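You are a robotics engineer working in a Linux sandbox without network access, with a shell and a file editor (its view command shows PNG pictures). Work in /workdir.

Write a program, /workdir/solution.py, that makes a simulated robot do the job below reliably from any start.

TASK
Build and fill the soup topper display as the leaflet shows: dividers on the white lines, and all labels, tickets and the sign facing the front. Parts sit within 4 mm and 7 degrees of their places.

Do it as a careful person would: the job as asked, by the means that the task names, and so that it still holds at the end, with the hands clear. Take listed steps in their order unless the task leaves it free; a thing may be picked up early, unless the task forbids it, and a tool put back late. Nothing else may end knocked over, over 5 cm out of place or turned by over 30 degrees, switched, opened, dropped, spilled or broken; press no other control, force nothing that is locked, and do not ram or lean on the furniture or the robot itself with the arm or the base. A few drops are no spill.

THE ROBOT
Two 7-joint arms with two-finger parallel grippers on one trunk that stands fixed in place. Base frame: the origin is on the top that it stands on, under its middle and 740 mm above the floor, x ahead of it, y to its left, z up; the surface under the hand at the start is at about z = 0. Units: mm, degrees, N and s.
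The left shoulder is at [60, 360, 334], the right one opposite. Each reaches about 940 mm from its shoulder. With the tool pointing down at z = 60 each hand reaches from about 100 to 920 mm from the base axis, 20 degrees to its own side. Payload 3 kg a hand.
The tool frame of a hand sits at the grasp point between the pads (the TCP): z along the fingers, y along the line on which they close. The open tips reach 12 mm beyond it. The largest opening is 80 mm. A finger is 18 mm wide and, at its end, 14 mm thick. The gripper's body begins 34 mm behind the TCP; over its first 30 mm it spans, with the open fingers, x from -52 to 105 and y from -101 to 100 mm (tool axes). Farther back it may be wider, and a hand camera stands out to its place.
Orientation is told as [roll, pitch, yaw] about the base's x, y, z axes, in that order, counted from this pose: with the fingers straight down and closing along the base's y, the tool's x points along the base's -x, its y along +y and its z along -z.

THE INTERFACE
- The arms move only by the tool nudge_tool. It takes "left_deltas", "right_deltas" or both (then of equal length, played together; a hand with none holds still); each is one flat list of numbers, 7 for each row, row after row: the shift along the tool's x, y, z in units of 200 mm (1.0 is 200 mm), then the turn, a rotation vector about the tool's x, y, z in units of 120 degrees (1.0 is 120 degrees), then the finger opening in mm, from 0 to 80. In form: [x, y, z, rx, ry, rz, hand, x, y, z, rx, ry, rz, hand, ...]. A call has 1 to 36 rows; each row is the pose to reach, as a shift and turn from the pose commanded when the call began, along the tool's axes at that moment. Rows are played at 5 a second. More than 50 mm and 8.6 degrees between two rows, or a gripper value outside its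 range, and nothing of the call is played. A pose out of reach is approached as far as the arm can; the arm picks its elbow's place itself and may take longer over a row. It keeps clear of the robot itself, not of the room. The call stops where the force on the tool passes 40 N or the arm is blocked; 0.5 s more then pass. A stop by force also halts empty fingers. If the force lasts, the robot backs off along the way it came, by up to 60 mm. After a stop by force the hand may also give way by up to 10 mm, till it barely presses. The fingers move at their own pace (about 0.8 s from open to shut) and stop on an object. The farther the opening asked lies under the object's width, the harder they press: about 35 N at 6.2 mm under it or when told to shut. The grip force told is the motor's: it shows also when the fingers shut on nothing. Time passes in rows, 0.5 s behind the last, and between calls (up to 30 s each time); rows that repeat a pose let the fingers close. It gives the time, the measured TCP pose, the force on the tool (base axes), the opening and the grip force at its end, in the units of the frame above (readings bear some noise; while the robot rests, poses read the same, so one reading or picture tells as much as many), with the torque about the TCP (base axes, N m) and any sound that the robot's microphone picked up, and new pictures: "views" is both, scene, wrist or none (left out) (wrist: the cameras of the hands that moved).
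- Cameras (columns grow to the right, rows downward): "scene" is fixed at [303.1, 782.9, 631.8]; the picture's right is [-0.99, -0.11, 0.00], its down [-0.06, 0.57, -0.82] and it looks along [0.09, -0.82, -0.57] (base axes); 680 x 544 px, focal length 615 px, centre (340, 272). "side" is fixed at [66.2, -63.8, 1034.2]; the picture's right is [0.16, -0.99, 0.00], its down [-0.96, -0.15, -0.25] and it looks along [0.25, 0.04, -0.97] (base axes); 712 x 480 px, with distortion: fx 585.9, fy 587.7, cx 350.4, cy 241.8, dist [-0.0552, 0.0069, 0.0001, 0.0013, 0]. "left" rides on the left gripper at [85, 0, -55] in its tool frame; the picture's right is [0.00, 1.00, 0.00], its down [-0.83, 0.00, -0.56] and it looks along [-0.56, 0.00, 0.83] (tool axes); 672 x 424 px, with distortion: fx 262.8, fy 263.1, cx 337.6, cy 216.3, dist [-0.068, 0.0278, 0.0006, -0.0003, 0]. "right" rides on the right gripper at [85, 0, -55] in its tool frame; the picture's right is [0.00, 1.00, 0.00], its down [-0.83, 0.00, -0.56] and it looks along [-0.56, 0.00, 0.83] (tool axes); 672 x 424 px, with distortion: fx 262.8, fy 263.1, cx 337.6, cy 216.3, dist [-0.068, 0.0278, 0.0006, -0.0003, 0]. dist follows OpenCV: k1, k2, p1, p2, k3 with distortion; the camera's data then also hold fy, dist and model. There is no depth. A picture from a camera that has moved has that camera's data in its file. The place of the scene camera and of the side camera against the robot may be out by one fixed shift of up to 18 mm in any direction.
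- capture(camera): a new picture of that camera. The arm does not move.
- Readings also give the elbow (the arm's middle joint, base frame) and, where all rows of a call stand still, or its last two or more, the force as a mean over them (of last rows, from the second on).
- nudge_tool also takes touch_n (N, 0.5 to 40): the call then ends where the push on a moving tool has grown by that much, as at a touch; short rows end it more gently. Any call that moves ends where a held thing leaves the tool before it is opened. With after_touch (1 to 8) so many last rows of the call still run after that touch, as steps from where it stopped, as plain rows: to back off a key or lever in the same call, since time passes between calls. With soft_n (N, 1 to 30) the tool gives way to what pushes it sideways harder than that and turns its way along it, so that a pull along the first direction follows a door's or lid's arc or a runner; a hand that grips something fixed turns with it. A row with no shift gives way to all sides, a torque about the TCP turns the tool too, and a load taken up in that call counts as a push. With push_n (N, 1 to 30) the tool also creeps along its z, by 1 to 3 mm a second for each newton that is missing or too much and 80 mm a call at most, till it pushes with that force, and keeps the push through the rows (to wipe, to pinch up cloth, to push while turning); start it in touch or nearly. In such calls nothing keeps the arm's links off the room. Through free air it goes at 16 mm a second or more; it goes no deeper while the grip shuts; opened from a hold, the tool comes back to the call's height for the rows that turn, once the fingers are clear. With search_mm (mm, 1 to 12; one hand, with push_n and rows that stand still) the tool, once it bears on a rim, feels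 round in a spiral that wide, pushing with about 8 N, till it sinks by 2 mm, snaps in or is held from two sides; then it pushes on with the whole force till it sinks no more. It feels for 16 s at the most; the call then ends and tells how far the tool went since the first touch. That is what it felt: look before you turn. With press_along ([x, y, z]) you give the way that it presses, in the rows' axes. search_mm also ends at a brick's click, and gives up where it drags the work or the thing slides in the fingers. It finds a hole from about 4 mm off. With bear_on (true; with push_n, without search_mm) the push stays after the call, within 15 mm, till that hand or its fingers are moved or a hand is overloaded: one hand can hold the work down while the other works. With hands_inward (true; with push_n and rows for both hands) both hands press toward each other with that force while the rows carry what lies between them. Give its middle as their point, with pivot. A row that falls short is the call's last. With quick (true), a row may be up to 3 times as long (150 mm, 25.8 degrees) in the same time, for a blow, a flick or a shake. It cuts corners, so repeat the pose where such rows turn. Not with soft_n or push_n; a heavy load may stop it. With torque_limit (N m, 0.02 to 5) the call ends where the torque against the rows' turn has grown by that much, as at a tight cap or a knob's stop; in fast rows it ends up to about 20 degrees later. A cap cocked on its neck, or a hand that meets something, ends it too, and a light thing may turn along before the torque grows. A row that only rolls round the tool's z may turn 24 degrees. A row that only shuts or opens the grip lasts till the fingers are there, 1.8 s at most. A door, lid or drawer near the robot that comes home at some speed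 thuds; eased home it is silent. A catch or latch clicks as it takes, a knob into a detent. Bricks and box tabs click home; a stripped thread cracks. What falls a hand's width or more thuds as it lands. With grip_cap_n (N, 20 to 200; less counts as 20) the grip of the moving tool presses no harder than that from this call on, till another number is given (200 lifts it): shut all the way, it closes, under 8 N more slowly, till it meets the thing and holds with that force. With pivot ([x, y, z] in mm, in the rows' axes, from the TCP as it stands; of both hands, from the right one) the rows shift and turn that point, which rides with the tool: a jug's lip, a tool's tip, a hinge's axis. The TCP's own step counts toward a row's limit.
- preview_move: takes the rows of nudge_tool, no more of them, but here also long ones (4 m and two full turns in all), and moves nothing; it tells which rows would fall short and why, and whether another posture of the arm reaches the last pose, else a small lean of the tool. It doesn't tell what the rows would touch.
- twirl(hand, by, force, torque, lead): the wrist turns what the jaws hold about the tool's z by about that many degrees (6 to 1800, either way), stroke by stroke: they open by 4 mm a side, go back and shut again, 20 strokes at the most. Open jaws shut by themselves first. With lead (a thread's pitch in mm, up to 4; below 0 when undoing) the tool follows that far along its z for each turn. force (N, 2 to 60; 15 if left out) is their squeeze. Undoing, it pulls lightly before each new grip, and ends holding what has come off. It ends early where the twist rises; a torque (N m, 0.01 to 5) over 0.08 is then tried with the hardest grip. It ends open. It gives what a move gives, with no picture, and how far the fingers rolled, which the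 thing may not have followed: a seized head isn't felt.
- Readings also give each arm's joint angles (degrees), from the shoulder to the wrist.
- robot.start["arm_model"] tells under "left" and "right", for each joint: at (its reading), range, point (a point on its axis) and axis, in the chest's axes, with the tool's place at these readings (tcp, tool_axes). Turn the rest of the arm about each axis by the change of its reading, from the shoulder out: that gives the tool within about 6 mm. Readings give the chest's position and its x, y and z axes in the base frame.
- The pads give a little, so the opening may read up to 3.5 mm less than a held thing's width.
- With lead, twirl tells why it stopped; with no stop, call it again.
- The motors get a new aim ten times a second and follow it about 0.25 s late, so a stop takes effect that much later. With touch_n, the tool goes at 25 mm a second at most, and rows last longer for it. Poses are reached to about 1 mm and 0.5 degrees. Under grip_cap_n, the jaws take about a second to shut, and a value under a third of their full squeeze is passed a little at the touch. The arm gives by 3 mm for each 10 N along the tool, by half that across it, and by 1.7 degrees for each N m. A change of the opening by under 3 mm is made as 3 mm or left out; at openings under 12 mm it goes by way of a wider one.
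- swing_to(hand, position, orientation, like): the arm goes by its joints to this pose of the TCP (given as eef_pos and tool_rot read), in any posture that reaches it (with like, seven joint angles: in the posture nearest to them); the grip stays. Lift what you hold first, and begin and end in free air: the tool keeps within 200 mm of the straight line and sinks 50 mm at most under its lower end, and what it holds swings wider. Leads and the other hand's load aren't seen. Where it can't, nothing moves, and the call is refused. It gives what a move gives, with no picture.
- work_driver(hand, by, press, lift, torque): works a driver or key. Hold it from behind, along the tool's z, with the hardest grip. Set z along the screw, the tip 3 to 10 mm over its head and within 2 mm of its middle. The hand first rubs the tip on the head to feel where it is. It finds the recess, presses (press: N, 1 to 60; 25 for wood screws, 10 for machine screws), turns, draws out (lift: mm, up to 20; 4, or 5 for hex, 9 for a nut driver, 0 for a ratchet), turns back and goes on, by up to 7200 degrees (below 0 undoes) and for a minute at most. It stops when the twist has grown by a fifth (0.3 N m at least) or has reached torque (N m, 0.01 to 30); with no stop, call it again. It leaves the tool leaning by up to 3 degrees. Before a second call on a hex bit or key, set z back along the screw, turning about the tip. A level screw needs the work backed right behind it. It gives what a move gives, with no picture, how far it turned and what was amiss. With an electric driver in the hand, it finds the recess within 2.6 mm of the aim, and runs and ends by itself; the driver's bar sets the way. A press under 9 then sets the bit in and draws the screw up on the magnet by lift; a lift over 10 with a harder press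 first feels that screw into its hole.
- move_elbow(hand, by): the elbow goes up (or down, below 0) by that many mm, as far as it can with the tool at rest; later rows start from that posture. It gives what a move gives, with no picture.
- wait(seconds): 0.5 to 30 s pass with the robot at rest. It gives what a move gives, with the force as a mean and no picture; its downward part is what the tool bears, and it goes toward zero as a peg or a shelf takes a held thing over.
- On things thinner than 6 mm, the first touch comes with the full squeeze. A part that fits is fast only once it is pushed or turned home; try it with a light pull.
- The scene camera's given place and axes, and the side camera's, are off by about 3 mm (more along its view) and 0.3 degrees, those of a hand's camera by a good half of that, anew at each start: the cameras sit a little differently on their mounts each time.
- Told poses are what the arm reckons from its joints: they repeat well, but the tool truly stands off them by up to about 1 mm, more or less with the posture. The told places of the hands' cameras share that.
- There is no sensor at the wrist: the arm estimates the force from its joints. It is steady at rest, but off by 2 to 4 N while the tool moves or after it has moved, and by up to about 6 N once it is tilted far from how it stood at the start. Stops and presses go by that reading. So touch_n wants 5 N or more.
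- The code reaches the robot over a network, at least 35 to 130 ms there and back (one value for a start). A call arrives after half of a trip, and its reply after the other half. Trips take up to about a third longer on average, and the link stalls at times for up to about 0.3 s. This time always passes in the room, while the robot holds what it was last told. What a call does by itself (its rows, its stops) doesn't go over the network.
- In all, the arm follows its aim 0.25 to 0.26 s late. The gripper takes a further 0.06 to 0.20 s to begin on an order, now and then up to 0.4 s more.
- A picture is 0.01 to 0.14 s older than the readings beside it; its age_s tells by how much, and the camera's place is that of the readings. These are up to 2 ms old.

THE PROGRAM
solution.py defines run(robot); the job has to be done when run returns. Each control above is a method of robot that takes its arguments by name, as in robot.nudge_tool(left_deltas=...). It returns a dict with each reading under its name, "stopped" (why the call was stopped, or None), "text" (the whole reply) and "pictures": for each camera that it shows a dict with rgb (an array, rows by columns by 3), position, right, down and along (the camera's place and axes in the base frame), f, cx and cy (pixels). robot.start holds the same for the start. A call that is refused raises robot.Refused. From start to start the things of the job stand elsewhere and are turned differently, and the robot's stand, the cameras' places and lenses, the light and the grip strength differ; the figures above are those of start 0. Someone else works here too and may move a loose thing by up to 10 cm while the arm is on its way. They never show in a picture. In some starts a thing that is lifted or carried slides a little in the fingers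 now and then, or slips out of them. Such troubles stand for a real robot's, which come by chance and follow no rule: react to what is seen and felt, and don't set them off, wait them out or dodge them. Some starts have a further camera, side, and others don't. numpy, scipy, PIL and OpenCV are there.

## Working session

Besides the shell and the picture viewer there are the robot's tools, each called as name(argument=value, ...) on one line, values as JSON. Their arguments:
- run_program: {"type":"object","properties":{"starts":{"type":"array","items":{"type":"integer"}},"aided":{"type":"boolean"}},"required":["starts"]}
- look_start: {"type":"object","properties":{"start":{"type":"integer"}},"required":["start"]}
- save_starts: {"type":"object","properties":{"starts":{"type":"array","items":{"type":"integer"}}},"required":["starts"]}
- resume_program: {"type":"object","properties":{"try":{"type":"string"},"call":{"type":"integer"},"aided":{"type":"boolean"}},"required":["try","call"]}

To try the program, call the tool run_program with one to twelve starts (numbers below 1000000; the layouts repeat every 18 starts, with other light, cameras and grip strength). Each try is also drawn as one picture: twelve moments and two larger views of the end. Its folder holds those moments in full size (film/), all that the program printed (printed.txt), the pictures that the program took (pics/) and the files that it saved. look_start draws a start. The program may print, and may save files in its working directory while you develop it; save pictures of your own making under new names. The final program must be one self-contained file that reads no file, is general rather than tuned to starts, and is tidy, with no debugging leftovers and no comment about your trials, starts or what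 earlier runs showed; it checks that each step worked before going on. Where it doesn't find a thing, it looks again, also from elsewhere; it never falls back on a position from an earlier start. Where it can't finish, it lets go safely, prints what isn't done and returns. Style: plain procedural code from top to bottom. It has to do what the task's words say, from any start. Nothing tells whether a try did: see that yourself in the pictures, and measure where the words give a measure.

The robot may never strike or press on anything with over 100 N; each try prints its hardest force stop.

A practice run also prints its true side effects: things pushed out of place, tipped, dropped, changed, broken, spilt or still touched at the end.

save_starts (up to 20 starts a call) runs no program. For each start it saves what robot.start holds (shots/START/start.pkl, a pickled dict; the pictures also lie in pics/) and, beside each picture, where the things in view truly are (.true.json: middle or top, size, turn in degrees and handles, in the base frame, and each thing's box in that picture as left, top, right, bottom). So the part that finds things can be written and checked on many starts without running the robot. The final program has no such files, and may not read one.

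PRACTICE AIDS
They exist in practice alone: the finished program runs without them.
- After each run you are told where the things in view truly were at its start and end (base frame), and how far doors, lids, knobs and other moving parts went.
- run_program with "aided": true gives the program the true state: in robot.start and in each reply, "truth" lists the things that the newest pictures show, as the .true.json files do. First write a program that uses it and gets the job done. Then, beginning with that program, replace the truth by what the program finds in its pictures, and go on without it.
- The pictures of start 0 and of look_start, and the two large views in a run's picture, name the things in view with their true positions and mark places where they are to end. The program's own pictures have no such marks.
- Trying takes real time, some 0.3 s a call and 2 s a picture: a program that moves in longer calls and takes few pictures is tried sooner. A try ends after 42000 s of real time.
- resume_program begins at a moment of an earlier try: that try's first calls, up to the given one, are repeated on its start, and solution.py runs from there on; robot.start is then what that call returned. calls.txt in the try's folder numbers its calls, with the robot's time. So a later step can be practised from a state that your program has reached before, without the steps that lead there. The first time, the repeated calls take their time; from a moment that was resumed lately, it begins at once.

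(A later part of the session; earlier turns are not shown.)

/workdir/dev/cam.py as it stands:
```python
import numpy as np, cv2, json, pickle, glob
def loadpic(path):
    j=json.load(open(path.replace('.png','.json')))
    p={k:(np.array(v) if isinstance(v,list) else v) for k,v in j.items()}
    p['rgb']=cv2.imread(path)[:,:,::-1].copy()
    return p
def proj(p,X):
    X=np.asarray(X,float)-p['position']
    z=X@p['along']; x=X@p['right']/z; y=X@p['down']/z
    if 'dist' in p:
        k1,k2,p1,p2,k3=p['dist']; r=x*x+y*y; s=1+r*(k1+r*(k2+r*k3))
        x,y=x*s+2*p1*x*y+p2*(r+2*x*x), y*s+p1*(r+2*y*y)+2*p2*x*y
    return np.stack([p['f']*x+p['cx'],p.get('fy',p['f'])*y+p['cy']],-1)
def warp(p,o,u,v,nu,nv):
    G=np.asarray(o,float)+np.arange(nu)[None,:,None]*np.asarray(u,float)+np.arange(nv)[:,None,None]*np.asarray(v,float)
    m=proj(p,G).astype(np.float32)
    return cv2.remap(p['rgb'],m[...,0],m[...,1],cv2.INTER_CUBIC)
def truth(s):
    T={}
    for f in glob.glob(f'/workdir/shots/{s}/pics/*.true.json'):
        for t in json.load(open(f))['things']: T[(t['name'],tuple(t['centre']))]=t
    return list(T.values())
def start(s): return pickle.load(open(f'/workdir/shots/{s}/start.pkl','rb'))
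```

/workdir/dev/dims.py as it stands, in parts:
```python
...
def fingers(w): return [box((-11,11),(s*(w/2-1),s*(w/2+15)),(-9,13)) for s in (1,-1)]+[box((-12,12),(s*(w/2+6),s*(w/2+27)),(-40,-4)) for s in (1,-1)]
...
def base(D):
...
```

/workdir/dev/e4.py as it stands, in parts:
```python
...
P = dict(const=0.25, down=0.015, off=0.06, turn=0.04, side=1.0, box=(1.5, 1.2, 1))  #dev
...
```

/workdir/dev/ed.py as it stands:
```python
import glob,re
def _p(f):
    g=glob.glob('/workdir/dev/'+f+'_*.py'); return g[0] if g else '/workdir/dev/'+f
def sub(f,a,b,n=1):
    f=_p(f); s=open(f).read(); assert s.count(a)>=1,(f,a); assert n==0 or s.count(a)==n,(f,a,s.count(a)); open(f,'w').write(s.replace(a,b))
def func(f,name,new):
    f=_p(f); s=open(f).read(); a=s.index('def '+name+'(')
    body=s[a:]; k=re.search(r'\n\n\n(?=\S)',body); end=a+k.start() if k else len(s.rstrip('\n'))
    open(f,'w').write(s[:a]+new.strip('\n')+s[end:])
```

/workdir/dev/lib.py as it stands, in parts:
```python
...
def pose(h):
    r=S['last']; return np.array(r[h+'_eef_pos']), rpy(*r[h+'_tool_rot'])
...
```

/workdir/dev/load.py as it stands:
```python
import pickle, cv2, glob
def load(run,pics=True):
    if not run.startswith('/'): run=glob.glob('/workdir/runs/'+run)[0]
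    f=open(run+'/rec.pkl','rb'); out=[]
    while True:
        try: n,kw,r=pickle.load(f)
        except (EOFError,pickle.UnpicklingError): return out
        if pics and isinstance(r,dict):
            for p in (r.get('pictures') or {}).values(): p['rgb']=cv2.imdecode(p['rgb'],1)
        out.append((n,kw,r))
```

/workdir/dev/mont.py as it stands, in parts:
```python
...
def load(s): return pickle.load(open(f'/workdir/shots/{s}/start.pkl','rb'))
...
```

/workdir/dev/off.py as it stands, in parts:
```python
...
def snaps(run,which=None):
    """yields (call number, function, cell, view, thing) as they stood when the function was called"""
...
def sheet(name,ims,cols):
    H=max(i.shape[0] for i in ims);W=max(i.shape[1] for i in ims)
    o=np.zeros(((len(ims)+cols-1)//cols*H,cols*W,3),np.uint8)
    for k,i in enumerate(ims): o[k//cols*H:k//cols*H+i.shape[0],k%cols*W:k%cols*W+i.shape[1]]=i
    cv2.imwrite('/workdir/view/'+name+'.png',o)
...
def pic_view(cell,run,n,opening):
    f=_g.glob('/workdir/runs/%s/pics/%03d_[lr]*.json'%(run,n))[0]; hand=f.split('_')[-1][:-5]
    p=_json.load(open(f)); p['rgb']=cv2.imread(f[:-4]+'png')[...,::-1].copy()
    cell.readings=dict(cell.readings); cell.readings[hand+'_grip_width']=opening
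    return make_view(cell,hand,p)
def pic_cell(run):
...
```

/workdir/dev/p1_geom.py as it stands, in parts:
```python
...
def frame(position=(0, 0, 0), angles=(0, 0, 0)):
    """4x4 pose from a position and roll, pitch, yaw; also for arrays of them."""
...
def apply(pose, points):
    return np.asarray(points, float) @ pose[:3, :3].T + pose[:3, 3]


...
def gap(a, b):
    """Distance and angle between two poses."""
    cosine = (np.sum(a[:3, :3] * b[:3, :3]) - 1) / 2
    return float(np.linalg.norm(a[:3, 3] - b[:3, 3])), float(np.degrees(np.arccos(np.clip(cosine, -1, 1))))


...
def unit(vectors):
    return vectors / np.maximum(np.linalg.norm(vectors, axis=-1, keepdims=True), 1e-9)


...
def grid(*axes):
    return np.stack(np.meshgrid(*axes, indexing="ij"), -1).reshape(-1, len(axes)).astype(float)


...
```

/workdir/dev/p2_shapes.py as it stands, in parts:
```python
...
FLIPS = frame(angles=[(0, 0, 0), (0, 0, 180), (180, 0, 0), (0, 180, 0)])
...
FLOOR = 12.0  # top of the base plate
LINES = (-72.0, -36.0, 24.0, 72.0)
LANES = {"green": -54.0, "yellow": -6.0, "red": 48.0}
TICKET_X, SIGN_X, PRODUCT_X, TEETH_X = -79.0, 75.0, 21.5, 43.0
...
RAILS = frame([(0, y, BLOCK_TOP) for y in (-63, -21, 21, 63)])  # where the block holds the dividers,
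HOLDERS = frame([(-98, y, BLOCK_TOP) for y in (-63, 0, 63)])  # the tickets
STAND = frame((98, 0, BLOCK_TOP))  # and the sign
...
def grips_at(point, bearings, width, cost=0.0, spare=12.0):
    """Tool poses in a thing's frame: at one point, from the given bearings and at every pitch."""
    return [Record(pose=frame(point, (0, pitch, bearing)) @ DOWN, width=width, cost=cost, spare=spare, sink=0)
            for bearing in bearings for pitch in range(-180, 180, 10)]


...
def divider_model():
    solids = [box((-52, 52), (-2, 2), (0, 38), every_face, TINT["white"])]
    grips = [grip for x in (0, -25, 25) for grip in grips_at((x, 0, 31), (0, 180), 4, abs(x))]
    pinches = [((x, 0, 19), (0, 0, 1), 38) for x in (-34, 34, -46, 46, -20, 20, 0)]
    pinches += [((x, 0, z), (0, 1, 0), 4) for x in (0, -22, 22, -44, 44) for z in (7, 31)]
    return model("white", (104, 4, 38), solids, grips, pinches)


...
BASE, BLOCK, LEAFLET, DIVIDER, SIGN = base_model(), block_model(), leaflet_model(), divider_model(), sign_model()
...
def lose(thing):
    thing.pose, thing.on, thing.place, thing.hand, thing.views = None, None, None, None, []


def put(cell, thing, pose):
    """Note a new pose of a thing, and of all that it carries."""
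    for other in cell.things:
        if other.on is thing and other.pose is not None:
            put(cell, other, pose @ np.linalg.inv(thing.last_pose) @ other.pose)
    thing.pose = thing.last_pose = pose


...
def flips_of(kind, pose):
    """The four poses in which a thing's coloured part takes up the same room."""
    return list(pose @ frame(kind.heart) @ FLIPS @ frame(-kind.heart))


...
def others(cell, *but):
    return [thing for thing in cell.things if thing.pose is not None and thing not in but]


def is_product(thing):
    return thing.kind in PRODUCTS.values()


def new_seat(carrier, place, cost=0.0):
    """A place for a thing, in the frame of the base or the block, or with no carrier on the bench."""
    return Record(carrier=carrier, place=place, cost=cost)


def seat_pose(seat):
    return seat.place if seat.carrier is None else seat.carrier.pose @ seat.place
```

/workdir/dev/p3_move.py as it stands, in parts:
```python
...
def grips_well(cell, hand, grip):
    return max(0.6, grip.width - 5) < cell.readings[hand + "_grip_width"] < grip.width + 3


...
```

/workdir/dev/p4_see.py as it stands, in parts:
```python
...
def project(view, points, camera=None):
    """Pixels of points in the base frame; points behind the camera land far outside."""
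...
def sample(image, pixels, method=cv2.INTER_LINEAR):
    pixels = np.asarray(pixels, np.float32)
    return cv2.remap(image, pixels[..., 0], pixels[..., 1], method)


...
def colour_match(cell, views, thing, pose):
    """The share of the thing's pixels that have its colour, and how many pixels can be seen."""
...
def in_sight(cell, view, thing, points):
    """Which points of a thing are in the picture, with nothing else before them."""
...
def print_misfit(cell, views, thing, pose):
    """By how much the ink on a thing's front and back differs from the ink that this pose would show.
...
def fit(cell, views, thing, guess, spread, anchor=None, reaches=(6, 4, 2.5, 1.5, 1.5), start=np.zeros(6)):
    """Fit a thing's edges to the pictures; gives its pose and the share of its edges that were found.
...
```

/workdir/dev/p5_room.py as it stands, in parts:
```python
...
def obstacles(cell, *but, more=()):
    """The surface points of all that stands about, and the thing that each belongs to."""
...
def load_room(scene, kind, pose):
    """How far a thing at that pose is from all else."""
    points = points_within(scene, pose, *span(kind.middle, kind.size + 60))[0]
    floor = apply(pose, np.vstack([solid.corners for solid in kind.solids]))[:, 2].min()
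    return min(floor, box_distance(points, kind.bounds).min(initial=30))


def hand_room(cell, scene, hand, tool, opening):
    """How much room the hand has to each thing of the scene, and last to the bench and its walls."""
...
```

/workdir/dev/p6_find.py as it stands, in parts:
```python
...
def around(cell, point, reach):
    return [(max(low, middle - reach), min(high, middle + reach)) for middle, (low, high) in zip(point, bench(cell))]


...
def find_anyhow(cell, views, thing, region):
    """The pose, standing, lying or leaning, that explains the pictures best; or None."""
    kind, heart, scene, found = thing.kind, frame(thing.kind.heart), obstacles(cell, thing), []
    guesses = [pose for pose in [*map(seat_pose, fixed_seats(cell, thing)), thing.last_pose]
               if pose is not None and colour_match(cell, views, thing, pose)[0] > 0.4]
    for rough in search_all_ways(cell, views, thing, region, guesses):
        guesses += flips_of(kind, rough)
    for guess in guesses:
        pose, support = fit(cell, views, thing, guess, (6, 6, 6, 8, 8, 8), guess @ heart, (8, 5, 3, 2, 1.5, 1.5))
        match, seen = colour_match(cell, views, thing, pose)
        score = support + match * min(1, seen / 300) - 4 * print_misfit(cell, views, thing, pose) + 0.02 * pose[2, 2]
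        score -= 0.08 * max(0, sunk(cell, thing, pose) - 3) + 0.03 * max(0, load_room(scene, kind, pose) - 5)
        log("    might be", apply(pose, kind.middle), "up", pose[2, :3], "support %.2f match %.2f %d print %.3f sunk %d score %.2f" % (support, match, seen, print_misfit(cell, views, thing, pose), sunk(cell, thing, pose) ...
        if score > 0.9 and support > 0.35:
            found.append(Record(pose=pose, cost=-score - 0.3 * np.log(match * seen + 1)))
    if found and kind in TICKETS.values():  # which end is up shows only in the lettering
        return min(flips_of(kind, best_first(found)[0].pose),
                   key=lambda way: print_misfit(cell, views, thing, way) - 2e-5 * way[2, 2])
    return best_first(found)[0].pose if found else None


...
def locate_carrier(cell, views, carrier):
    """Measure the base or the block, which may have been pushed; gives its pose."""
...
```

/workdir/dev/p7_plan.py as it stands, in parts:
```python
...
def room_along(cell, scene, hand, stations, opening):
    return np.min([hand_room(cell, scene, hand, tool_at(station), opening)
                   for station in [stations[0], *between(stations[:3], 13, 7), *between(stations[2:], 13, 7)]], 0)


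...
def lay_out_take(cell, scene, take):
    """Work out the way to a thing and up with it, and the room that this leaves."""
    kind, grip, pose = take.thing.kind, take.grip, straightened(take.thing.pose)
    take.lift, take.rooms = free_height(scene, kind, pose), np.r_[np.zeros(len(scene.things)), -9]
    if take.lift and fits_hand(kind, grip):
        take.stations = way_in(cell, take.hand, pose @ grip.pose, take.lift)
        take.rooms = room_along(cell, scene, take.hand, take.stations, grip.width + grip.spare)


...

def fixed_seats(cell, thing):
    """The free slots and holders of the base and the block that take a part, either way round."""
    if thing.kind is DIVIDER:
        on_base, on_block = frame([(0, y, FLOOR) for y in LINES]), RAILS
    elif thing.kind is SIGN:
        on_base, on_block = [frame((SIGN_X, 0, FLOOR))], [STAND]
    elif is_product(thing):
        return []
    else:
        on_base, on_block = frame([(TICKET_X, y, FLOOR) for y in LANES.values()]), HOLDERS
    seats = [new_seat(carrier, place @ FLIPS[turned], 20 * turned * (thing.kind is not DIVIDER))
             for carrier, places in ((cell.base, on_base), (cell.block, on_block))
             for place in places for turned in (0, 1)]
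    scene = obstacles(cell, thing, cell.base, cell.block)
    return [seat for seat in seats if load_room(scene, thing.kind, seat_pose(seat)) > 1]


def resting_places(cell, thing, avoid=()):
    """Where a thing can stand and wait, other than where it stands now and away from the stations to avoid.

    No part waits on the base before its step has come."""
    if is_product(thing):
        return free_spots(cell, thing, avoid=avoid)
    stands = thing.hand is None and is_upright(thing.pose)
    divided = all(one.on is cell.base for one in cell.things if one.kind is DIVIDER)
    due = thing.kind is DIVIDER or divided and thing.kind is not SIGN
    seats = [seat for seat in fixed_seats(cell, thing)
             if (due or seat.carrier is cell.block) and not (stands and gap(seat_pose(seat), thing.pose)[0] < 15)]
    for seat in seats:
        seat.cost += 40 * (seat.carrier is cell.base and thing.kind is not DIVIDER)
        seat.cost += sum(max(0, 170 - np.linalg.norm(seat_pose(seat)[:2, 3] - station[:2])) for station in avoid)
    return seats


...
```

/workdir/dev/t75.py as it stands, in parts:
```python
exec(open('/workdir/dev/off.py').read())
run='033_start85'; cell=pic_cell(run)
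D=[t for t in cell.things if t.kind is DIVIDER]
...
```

View /workdir/view/a.png

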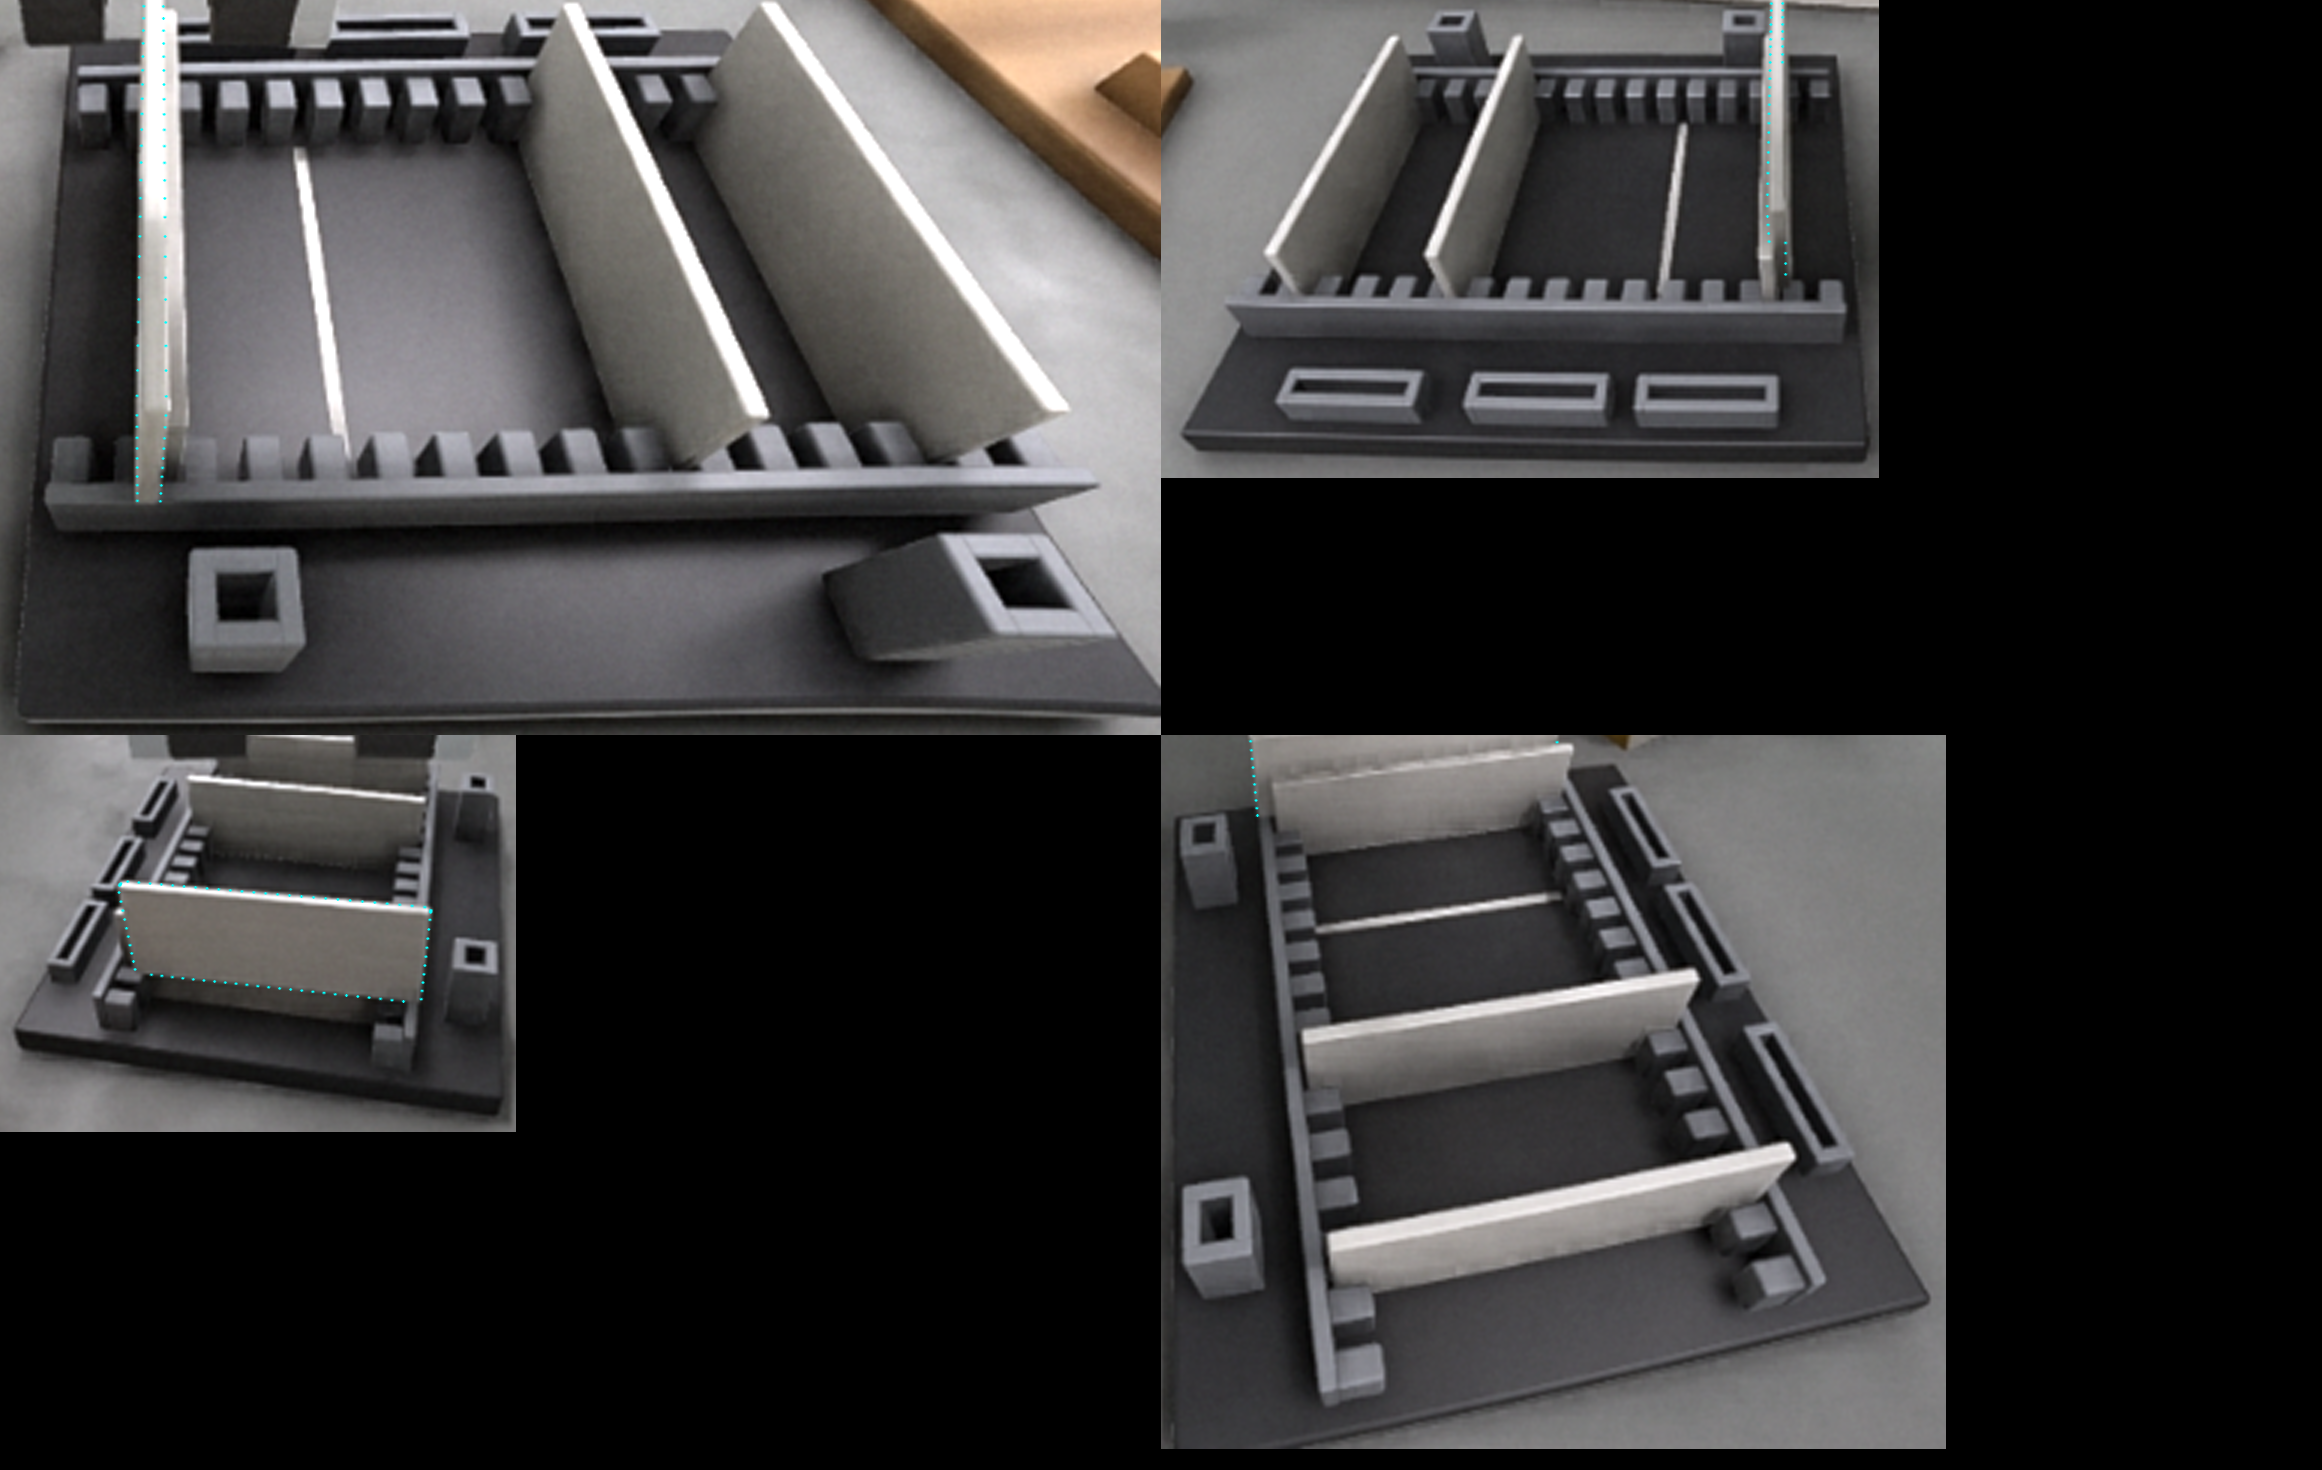

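```bash
cd /workdir && grep -n "fixed_seats" dev/p*.py; cd dev && python3 - <<'E'
from ed import *
func('p7','fixed_seats','''
def fixed_seats(cell, thing):
    """The slots and holders of the base and the block that take a part, either way round."""
    if thing.kind is DIVIDER:
        on_base, on_block = frame([(0, y, FLOOR) for y in LINES]), RAILS
    elif thing.kind is SIGN:
        on_base, on_block = [frame((SIGN_X, 0, FLOOR))], [STAND]
    elif is_product(thing):
        return []
    else:
        on_base, on_block = frame([(TICKET_X, y, FLOOR) for y in LANES.values()]), HOLDERS
    return [new_seat(carrier, place @ FLIPS[turned], 20 * turned * (thing.kind is not DIVIDER))
            for carrier, places in ((cell.base, on_base), (cell.block, on_block))
            for place in places for turned in (0, 1)]
''')
sub('p7','''    seats = [seat for seat in fixed_seats(cell, thing)
             if (due or seat.carrier is cell.block) and not (stands and gap(seat_pose(seat), thing.pose)[0] < 15)]
''','''    scene = obstacles(cell, thing, cell.base, cell.block)
    seats = [seat for seat in fixed_seats(cell, thing) if load_room(scene, thing.kind, seat_pose(seat)) > 1
             and (due or seat.carrier is cell.block) and not (stands and gap(seat_pose(seat), thing.pose)[0] < 15)]
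''')
sub('p3','''    return max(0.6, grip.width - 5) < cell.readings[hand + "_grip_width"] < grip.width + 3
''','''    return max(0.6, grip.width - 5) < cell.readings[hand + "_grip_width"] < min(1.5 * grip.width, grip.width + 3)
''')
sub('p7','''        take.rooms = room_along(cell, scene, take.hand, take.stations, grip.width + grip.spare)
''','''        take.rooms = np.minimum(room_along(cell, scene, take.hand, take.stations, grip.width + grip.spare),
                                hand_room(cell, scene, take.hand, pose @ grip.pose, grip.width))
''')
sub('p7','"""Work out the way to a thing and up with it, and the room that this leaves."""','"""Work out the way to a thing and up with it, and the room that this leaves the open and the shut fingers."""')
sub('p2','''    grips = [grip for x in (0, -25, 25) for grip in grips_at((x, 0, 31), (0, 180), 4, abs(x))]
''','''    grips = [grip for x, z in grid((0, -25, 25), (31, 39)) for grip in grips_at((x, 0, z), (0, 180), 4, abs(x) + 6 * (z - 31))]
''')
E
cd .. ; cat > dev/t76.py <<'E'
exec(open('/workdir/dev/off.py').read())
run='033_start85'; cell=pic_cell(run)
D=[t for t in cell.things if t.kind is DIVIDER]
def seat(t,y): t.on,t.place=cell.base,frame((0,y,FLOOR)); put(cell,t,cell.base.pose@t.place)
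for t,y in zip(D,(72,24,-72,-36)): seat(t,y)
for ns in ((215,219,225,228),(246,250,255,259)):
  for order in ((2,3),(3,2)):
    for t,y in zip(D,(72,24,-72,-36)): seat(t,y)
    lose(D[3]); lose(D[2])
    V=[pic_view(cell,run,n,16) for n in ns]
    locate_carrier(cell,V,cell.base)
    for k in order:
        p=find_anyhow(cell,V,D[k],around(cell,D[k].last_pose[:3,3],190))
        print(ns,k,None if p is None else apply(p,DIVIDER.middle).round(1))
        if p is not None: put(cell,D[k],p)
E
python3 dev/t76.py | cut -c1-200; sed -n 1,110p dev/p5_room.py
```

```text
dev/p6_find.py:223:    guesses = [pose for pose in [*map(seat_pose, fixed_seats(cell, thing)), thing.last_pose]
dev/p7_plan.py:268:def fixed_seats(cell, thing):
dev/p7_plan.py:294:    seats = [seat for seat in fixed_seats(cell, thing)
(215, 219, 225, 228) 2 [372.3 -63.8  46.2]
(215, 219, 225, 228) 3 None
(215, 219, 225, 228) 3 [372.3 -63.8  46.2]
(215, 219, 225, 228) 2 None
(246, 250, 255, 259) 2 [372.4 -64.3  46.1]
(246, 250, 255, 259) 3 None
(246, 250, 255, 259) 3 [372.4 -64.3  46.1]
(246, 250, 255, 259) 2 None
# ---------------------------------------------------------------- keeping clear of things

SAG = 12.0  # a load may hang this much lower than it is known to


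def hand_bounds(opening):
    """Boxes around the hand in the tool frame, each with the margin that it keeps."""
    rows = [(-22, 22, -101, 101, -80, -34, 5), (-31, 31, -101, 101, -112, -65, 5),  # body
            (-52, -20, -18, 18, -82, -45, 3), (72, 112, -20, 20, -85, -48, 5), (25, 95, -14, 14, -115, -70, 5),
            (-46, 46, -90, 90, -155, -110, 5), (-52, 52, -52, 52, -290, -150, 5)]  # wrist
    for side in (1, -1):
        for x, y0, y1, z0, z1 in ((9, 0, 14, -8, 12), (10, 2, 20, -21, -8), (11, 6, 26, -34, -21)):
            rows.append((-x, x, *sorted(side * (opening / 2 + y) for y in (y0, y1)), z0, z1, 1))
    return np.array(rows, float)


@lru_cache
def hand_model(opening):
    """The hand as a thing, for the other one to keep clear of."""
    return model(None, (160, 200, 300), [box(*row[:6].reshape(3, 2), step=6) for row in hand_bounds(opening)])


def box_distance(points, bounds):
    """Distance of each box from each point; below 0 inside."""
    bounds = np.float32(bounds)
    x, y, z = [np.maximum(bounds[:, 2 * k, None] - along, along - bounds[:, 2 * k + 1, None])
               for k, along in enumerate(np.float32(points.T))]
    outside = np.sqrt(np.maximum(x, 0) ** 2 + np.maximum(y, 0) ** 2 + np.maximum(z, 0) ** 2)
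    return outside + np.minimum(np.maximum(np.maximum(x, y), z), 0)


def points_within(scene, pose, low, high):
    """The scene's points that lie in a box, in the frame of the pose, and the things that they belong to."""
    x, y, z = local = pose[:3, :3].T @ scene.points.T - (pose[:3, 3] @ pose[:3, :3])[:, None]
    near = (x > low[0]) & (x < high[0]) & (y > low[1]) & (y < high[1]) & (z > low[2]) & (z < high[2])
    return local[:, near].T, scene.owners[near]


def forearm(cell, hand, tool):
    """Points along the forearm, with the elbow up; at the wrist it bulges to one side."""
    joint, axis = apply(tool, (0, 0, -207)), tool[:3, 2]
    back = cell.shoulder[hand] + (0, 0, 300) - joint
    wrist = joint + 88 * unit(back - axis * (back @ axis))
    out = wrist - cell.shoulder[hand]
    length = np.linalg.norm(out)
    along = np.clip((length ** 2 + 327 ** 2 - 393 ** 2) / (2 * length), -327, 327)
    up = unit(np.array([0, 0, 1.0]) - unit(out) * unit(out)[2])
    elbow = cell.shoulder[hand] + unit(out) * along + up * np.sqrt(327 ** 2 - along ** 2)
    bulge = np.cross(unit(wrist - joint), axis)
    return wrist + np.outer((0, 0.2, 0.4, 0, 0.2), elbow - wrist) + np.outer((0, 0, 0, 70, 45), bulge)


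def obstacles(cell, *but, more=()):
    """The surface points of all that stands about, and the thing that each belongs to."""
    things = [*others(cell, *but), *more]
    points = np.vstack([apply(thing.pose, thing.kind.cloud) for thing in things])
    owners = np.repeat(np.arange(len(things)), [len(thing.kind.cloud) for thing in things])
    tall = (points[:, 2] > 110) & np.array([thing.kind is not ARM_FOOT for thing in things])[owners]
    return Record(things=things, points=np.asfortranarray(points), owners=owners,
                  tall=points[tall], tall_owners=owners[tall])


def load_room(scene, kind, pose):
    """How far a thing at that pose is from all else."""
    points = points_within(scene, pose, *span(kind.middle, kind.size + 60))[0]
    floor = apply(pose, np.vstack([solid.corners for solid in kind.solids]))[:, 2].min()
    return min(floor, box_distance(points, kind.bounds).min(initial=30))


def hand_room(cell, scene, hand, tool, opening):
    """How much room the hand has to each thing of the scene, and last to the bench and its walls."""
    bounds = hand_bounds(opening)
    room = np.full(len(scene.things) + 1, 30.0)
    points, owners = points_within(scene, tool, (-85, -135, -320), (145, 135, 45))
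    np.minimum.at(room, owners, (box_distance(points, bounds) - bounds[:, 6:]).min(0))
    np.minimum.at(room, scene.tall_owners, cdist(forearm(cell, hand, tool), scene.tall).min(0) - 68)
    middles = apply(tool, (bounds[:, 0:6:2] + bounds[:, 1:6:2]) / 2)
    halves = (bounds[:, 1:6:2] - bounds[:, 0:6:2]) / 2 @ np.abs(tool[:3, :3]).T + bounds[:, 6:]
    (_, back), (right, _) = bench(cell)
    room[-1] = min(30, (middles - halves)[:, 2].min(), back - 8 - (middles + halves)[:, 0].max(),
                   (middles - halves)[:, 1].min() - right - 8)
    return room


def foot_room(cell, tool):
    """How far a hand's body and camera are from the axis of the nearer arm's foot."""
    feet = np.array([(*shoulder[:2], tool[2, 3] - back * tool[2, 2])
                     for shoulder in cell.shoulder.values() for back in (50, 100)])
    if np.linalg.norm(feet - tool[:3, 3], axis=1).min() > 280:
        return 150.0
    return float(box_distance((feet - tool[:3, 3]) @ tool[:3, :3], hand_bounds(0)[:4]).min())


def hands_clear(still, opening, tool, other_opening):
    """Whether a hand can come straight in to a tool pose, and the still one then draw straight back."""
    bounds, cloud = hand_bounds(other_opening), hand_model(round(opening)).cloud
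    for back, other_back in ((0, 0), (0, 20), (0, 45), (20, 0), (45, 0)):
        local = np.linalg.inv(tool @ frame((0, 0, -other_back))) @ still @ frame((0, 0, -back))
        if (box_distance(apply(local, cloud), bounds) - bounds[:, 6:]).min() < 2:
            return False
    return True


def room_at(cell, scene, hand, station, opening, load=None):
    """The least room of the hand and of its load, which is a kind and its pose in the tool."""
    tool = tool_at(station)
    room = hand_room(cell, scene, hand, tool, opening).min()
    return room if load is None else min(room, load_room(scene, load[0], raised(tool @ load[1], -SAG / 2)))
```

```bash
cd /workdir && cat > dev/t76.py <<'E'
exec(open('/workdir/dev/off.py').read())
run='033_start85'; cell=pic_cell(run)
D=[t for t in cell.things if t.kind is DIVIDER]
def seat(t,y): t.on,t.place=cell.base,frame((0,y,FLOOR)); put(cell,t,cell.base.pose@t.place)
for ns in ((215,219,225,228),(246,250,255,259),(130,135,140,144)):
    for t,y in zip(D,(72,24,-72,-36)): seat(t,y)
    lose(D[3]); lose(D[2])
    V=[pic_view(cell,run,n,16) for n in ns]
    locate_carrier(cell,V,cell.base)
    for k in (2,3):
        VERB=True; print(ns,k)
        for y in (-72,-36):
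            g=cell.base.pose@frame((0,y,FLOOR)); print(' seat',y,np.round(colour_match(cell,V,D[k],g),2), fit(cell,V,D[k],g,(1,.7,.7,1,1,1),g,(2,1.5))[1])
        p=find_anyhow(cell,V,D[k],around(cell,D[k].last_pose[:3,3],190))
        print(' ->',None if p is None else apply(p,DIVIDER.middle).round(1))
        if p is not None: put(cell,D[k],p)
E
python3 dev/t76.py | grep -v "score -\|score 0.[0-5]\|-1.0\] support" | uniq | cut -c1-200
```

```text
(215, 219, 225, 228) 2
 seat -72 [8.90000e-01 5.71226e+03] 0.5576672621580433
 seat -36 [2.00000e-01 6.37832e+03] 0.19885079993007237
    might be [371.9, -63.5, 27.3] up [-0.0, 0.0, 1.0] support 0.53 match 0.91 4825 print 0.000 sunk 5 score 1.22 
    might be [372.0, -63.0, 27.6] up [0.0, -0.0, 1.0] support 0.56 match 0.91 4824 print 0.000 sunk 5 score 1.31 
    might be [366.2, -62.6, 27.8] up [-0.0, 0.1, 1.0] support 0.61 match 0.89 5108 print 0.000 sunk 5 score 1.32 
    might be [372.3, -63.8, 46.2] up [0.0, 0.0, 1.0] support 0.73 match 0.91 6648 print 0.000 sunk 1 score 1.65 
    might be [372.3, -63.8, 46.2] up [-0.0, -0.0, 1.0] support 0.73 match 0.91 6649 print 0.000 sunk 1 score 1.65 
 -> [372.3 -63.8  46.2]
(215, 219, 225, 228) 3
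 seat -72 [6.2000e-01 9.7339e+02] 0.8239970740124001
 seat -36 [4.00000e-02 4.82134e+03] 0.20545716964708705
    might be [367.8, -58.3, 40.8] up [0.1, 0.1, 1.0] support 0.38 match 0.38 1067 print 0.000 sunk 2 score 0.78 
    might be [367.8, -58.3, 40.8] up [-0.1, -0.1, 1.0] support 0.37 match 0.38 1064 print 0.000 sunk 2 score 0.78 
 -> None
    base [368.5, 7.9, 0.1] 0.0 support 0.78 swell -0.07
(246, 250, 255, 259) 2
 seat -72 [8.40000e-01 6.53663e+03] 0.5007857633382575
 seat -36 [2.10000e-01 5.81384e+03] 0.3891251673346523
    might be [372.3, -65.2, 25.3] up [-0.1, 0.4, 0.9] support 0.43 match 0.79 5748 print 0.000 sunk 5 score 1.00 
    might be [372.3, -65.2, 25.3] up [0.1, -0.4, 0.9] support 0.43 match 0.79 5748 print 0.000 sunk 5 score 1.00 
    might be [372.4, -65.2, 25.3] up [-0.1, 0.4, 0.9] support 0.43 match 0.79 5769 print 0.000 sunk 5 score 1.00 
    might be [372.4, -64.3, 46.1] up [-0.0, -0.0, 1.0] support 0.75 match 0.87 7891 print 0.000 sunk 1 score 1.63 
    might be [372.4, -64.3, 46.1] up [0.0, 0.0, 1.0] support 0.75 match 0.87 7891 print 0.000 sunk 1 score 1.63 
    might be [372.4, -64.3, 46.1] up [0.0, 0.0, 1.0] support 0.74 match 0.87 7892 print 0.000 sunk 1 score 1.63 
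    might be [372.4, -64.3, 46.1] up [-0.0, -0.0, 1.0] support 0.74 match 0.87 7892 print 0.000 sunk 1 score 1.63 
    might be [399.5, -60.4, 56.8] up [-1.0, -0.1, 0.0] support 0.36 match 0.63 5182 print 0.000 sunk 5 score 0.75 
    might be [399.5, -60.4, 56.8] up [1.0, 0.1, 0.0] support 0.36 match 0.63 5182 print 0.000 sunk 5 score 0.76 
    might be [399.5, -60.4, 56.8] up [-1.0, 0.1, -0.0] support 0.36 match 0.63 5183 print 0.000 sunk 5 score 0.76 
    might be [399.5, -60.4, 56.8] up [1.0, -0.1, -0.0] support 0.36 match 0.63 5182 print 0.000 sunk 5 score 0.75 
 -> [372.4 -64.3  46.1]
(246, 250, 255, 259) 3
 seat -72 [5.3000e-01 9.2611e+02] 0.7400897872831194
 seat -36 [8.00000e-02 4.54062e+03] 0.39880993115931673
 -> None
    base [368.5, 7.7, 0.1] 0.0 support 0.78 swell -0.02
(130, 135, 140, 144) 2
 seat -72 [2.20000e-01 5.77647e+03] 0.36639251491679053
 seat -36 [8.50000e-01 6.41542e+03] 0.33935253896211487
    might be [366.9, -21.2, 24.4] up [0.0, 0.2, 1.0] support 0.51 match 0.73 4803 print 0.000 sunk 5 score 1.02 
    might be [366.9, -21.2, 24.4] up [-0.0, -0.2, 1.0] support 0.52 match 0.73 4804 print 0.000 sunk 5 score 1.03 
    might be [363.8, -26.1, 48.0] up [-0.0, 0.2, 1.0] support 0.84 match 0.88 6109 print 0.000 sunk 0 score 1.74 
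    might be [363.8, -26.1, 48.0] up [0.0, -0.2, 1.0] support 0.84 match 0.88 6109 print 0.000 sunk 0 score 1.74 
    might be [363.9, -25.5, 48.5] up [-0.0, 0.2, 1.0] support 0.85 match 0.87 6029 print 0.000 sunk 0 score 1.74 
    might be [363.9, -25.5, 48.5] up [0.0, -0.2, 1.0] support 0.85 match 0.87 6029 print 0.000 sunk 0 score 1.74 
 -> [363.8 -26.1  48. ]
(130, 135, 140, 144) 3
 seat -72 [4.0000e-02 4.1182e+03] 0.36785133030092393
 seat -36 [6.8000e-01 1.6374e+03] 0.5710942134311142
    might be [373.3, -27.3, 29.7] up [0.1, 0.0, 1.0] support 0.69 match 0.56 1546 print 0.000 sunk 5 score 1.03 
    might be [373.3, -27.7, 29.7] up [-0.1, -0.1, 1.0] support 0.68 match 0.57 1627 print 0.000 sunk 5 score 1.04 
    might be [372.6, -27.1, 35.5] up [0.1, 0.1, 1.0] support 0.60 match 0.67 1251 print 0.000 sunk 2 score 1.29 
 -> [372.6 -27.1  35.5]
```

```bash
cd /workdir/dev && cat t57.py; cat dall.sh par.sh; nproc; ls ../runs/*/rec.pkl | wc -l; df -h /workdir | tail -1
```

```text
from lost import *
import off,collections
A=sys.argv[1:]; tags=[a for a in A if ':' in a]; kinds=[a for a in A if a.isalpha() and a not in('v','d')]; half=[int(a) for a in A if a.isdigit()]
for a in A:
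    if '=' in a: k,x=a.split('='); off.P[k]=eval(x)
S=collections.defaultdict(lambda:[0,0]); ims=[]; T=0; bad=[]
for tag,cell,V,t,reg,tr in cases(lambda o:(not tags or o['tag'] in tags) and (not kinds or o['name'].split()[-1] in kinds) and (not half or o['n']%2==half[0])):
    off.VERB='v' in A; t0=time.time(); p=find_anyhow(cell,V,t,reg); T+=time.time()-t0; off.VERB=False; kind=t.name.split()[-1]; ok=False
    if p is not None:
        e=apply(p,t.kind.middle)-tr['centre']; tilt=np.degrees(np.arccos(np.clip(p[2,2],-1,1))); dt=abs(tilt-tr['tilt'])
        if kind=='divider': dt=min(dt,abs(180-tilt-tr['tilt']))
        ok=np.linalg.norm(e)<4.5 and dt<8 and (tr['tilt']>10 or kind=='divider' or abs(wrap(yaw(p)-tr['yaw']-90))<20)
    S[kind][0]+=ok; S[kind][1]+=1
    if not ok: bad.append('%s %s %s'%(tag,t.name[:9],'none' if p is None else '%s %d/%d y%d'%(np.int32(np.round(e)),tilt,tr['tilt'],wrap(yaw(p)-tr['yaw']-90))))
    if 'd' in A and (tags or not ok):
        t.pose=p if p is not None else frame((0,0,-900)); r=max(t.kind.size)*.6; z=2 if r>40 else 3
        for w in (V+V)[:4]:
            im=crop(draw(cell,w,[t],z),w,tr['centre']+grid((-r,r),(-r,r),(-r*.7,r*.7)),z,20)
            if not im.size: im=np.zeros((9,9,3),np.uint8)
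            s=min(1,200/im.shape[0],260/im.shape[1]); ims.append(cv2.resize(im,None,fx=s,fy=s,interpolation=cv2.INTER_AREA))
print(A,' '.join('%s %d/%d'%(k,*x) for k,x in sorted(S.items())),'%ds'%T); print('; '.join(bad))
if ims: sheet('a',ims[:24],4)
#!/bin/bash
cd /workdir/dev; export OMP_NUM_THREADS=1
python3 dry.py 0 1 2 3 4 5 6 7 8 > /tmp/da.txt 2>&1 & python3 dry.py 9 10 11 12 13 14 15 16 17 > /tmp/db.txt 2>&1; wait
cat /tmp/da.txt /tmp/db.txt | grep -v "no truth" | sed 's/there is no clear way for the/noway/g; s#/0\b##g' | cut -c1-300
#!/bin/bash
# par.sh script "args1" "args2" ... : two at a time
s=$1; shift; printf '%s\n' "$@" | OMP_NUM_THREADS=1 N=0 xargs -P2 -I{} sh -c "python3 $s {}"
2
71
/dev/vda        252G  6.2G   76G   8% /
```

```bash
cd /workdir/dev && cat > t77.py <<'E'
exec(open('/workdir/dev/off.py').read())
import collections
S=collections.defaultdict(list)
def row(cell,V,t): 
    m=np.array([print_misfit(cell,V,t,w) for w in flips_of(t.kind,t.pose)]); return (m[1:]-m[0])*1000
runs=sorted(_g.glob('/workdir/runs/0[23]*/rec.pkl'))[-44:][int(sys.argv[1])::2]
for f in runs:
    seen=set()
    try:
      for n,fn,cell,v,th in snaps(f[:-8],'locate'):
        if len(cell.views)==2 and n not in seen:
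            seen.add(n)
            for t in others(cell):
                if 'ticket' in t.name and t.on is cell.base: S[t.name].append((*row(cell,cell.views,t),f.split('/')[-2],n))
    except Exception as e: print(f,repr(e))
for k,v in S.items():
    a=np.array([x[:3] for x in v]); print(k,len(a),np.percentile(a,[0,2,10,50,100],axis=0).T.round(1).tolist(), sorted(v,key=lambda x:min(x[:3]))[0][3:])
if sys.argv[1]=='0':
    run='033_start75'; cell=pic_cell(run)
    def seat(t,x,y): t.on,t.place=cell.base,frame((x,y,FLOOR)); put(cell,t,cell.base.pose@t.place)
    T=[t for t in cell.things if 'ticket' in t.name]
    for t in T: seat(t,TICKET_X,LANES[t.kind.colour])
    for t,y in zip([t for t in cell.things if t.kind is DIVIDER],LINES): seat(t,0,y)
    for ns in ((684,687),(708,712),(733,738)):
        V=[pic_view(cell,run,n,12) for n in ns]
        poses=[locate_carrier(cell,[v],cell.base) for v in V]
        for v,p in zip(V,poses): v.camera=cell.base.pose@np.linalg.inv(p)@v.camera
        print(ns,[(t.name,row(cell,V,t).round(1).tolist()) for t in T])
E
./par.sh t77.py 0 1
```

```text
green ticket 73 [[0.0, 0.0, 26.8, 34.9, 45.9], [-5.8, 0.0, 10.4, 15.8, 25.7], [0.0, 0.0, 26.8, 34.9, 45.9]] ('032_start63', 209)
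yellow ticket 73 [[-8.6, -0.1, 0.0, 9.5, 25.2], [-0.6, -0.5, 0.0, 0.5, 2.5], [-8.6, -0.1, 0.0, 9.5, 25.2]] ('032_start55', 221)
red ticket 71 [[-0.5, 0.0, 5.0, 18.9, 28.8], [0.0, 0.0, 4.1, 9.2, 16.5], [-0.5, 0.0, 5.0, 18.9, 28.8]] ('031_start12', 601)
(684, 687) [('green ticket', [32.1, 12.4, 32.1]), ('yellow ticket', [18.4, 1.6, 18.4]), ('red ticket', [5.2, -9.7, 5.2])]
(708, 712) [('green ticket', [0.0, 0.0, 0.0]), ('yellow ticket', [20.0, 1.8, 20.0]), ('red ticket', [3.5, -11.1, 3.5])]
(733, 738) [('green ticket', [0.0, 0.0, 0.0]), ('yellow ticket', [16.2, 1.3, 16.2]), ('red ticket', [3.4, -11.2, 3.4])]
green ticket 93 [[0.0, 0.0, 0.0, 30.5, 52.0], [-8.0, 0.0, 0.0, 14.8, 26.9], [0.0, 0.0, 0.0, 30.5, 52.0]] ('022_start19', 212)
yellow ticket 94 [[-10.2, -0.9, 0.0, 10.4, 31.2], [-0.8, -0.6, -0.2, 0.6, 2.9], [-10.2, -0.9, 0.0, 10.4, 31.2]] ('031_start10', 350)
red ticket 91 [[0.0, 0.0, 0.0, 16.5, 51.0], [0.0, 0.0, 0.0, 9.0, 22.7], [0.0, 0.0, 0.0, 16.5, 51.0]] ('029_start42', 367)
```

```bash
cd /workdir/dev && cat > t78.py <<'E'
exec(open('/workdir/dev/off.py').read())
import pickle
out=[]
runs=sorted(_g.glob('/workdir/runs/0[23]*/rec.pkl'))[-50:][int(sys.argv[1])::2]
for f in runs:
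    seen=set()
    for n,fn,cell,v,th in snaps(f[:-8],'locate'):
        if len(cell.views)==2 and n not in seen:
            seen.add(n)
            for t in others(cell):
                if 'ticket' in t.name and t.on is cell.base:
                    y,z=np.meshgrid(np.arange(20,-20.1,-.5),np.arange(44,-.1,-.5)); P=apply(t.pose,np.dstack([np.full(y.shape,-1.5),y,z]))
                    out.append((t.kind.colour,f.split('/')[-2],n,[(sample(w.rgb*w.gain,project(w,P)),in_sight(cell,w,t,P.reshape(-1,3)).reshape(y.shape),np.linalg.norm(w.camera[:3,3]-P.mean((0,1))),-t.pose[:3,0]@unit(w.camera[:3,3]-P.mean((0,1)))) for w in cell.views]))
pickle.dump(out,open('/tmp/tk%s.pkl'%sys.argv[1],'wb'))
E
./par.sh t78.py 0 1; python3 - <<'E'
exec(open('/workdir/dev/off.py').read())
import pickle
O=pickle.load(open('/tmp/tk0.pkl','rb'))+pickle.load(open('/tmp/tk1.pkl','rb'))
ims=[]
def add(o):
    for im,m,d,f in o[3]:
        i=np.clip(im[...,::-1]*125,0,255).astype(np.uint8); i[~m&(np.indices(m.shape).sum(0)%6==0)&(np.indices(m.shape)[0]%3==0)]=(255,0,255); i=cv2.resize(i,None,fx=1.4,fy=1.4); cv2.putText(i,'%d %.2f'%(d,f),(2,120),0,.4,(255,255,0)); ims.append(i)
for c,k in (('yellow',18),('red',4),('green',4)):
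    L=[o for o in O if o[0]==c]
    for o in L[::len(L)//k][:k]: add(o)
for o in O:
    if o[:3] in (('green','032_start63',209),('green','022_start19',212),('yellow','032_start55',221),('yellow','031_start10',350)): add(o)
sheet('a',ims,12)
E
```

```text
(no output)
```

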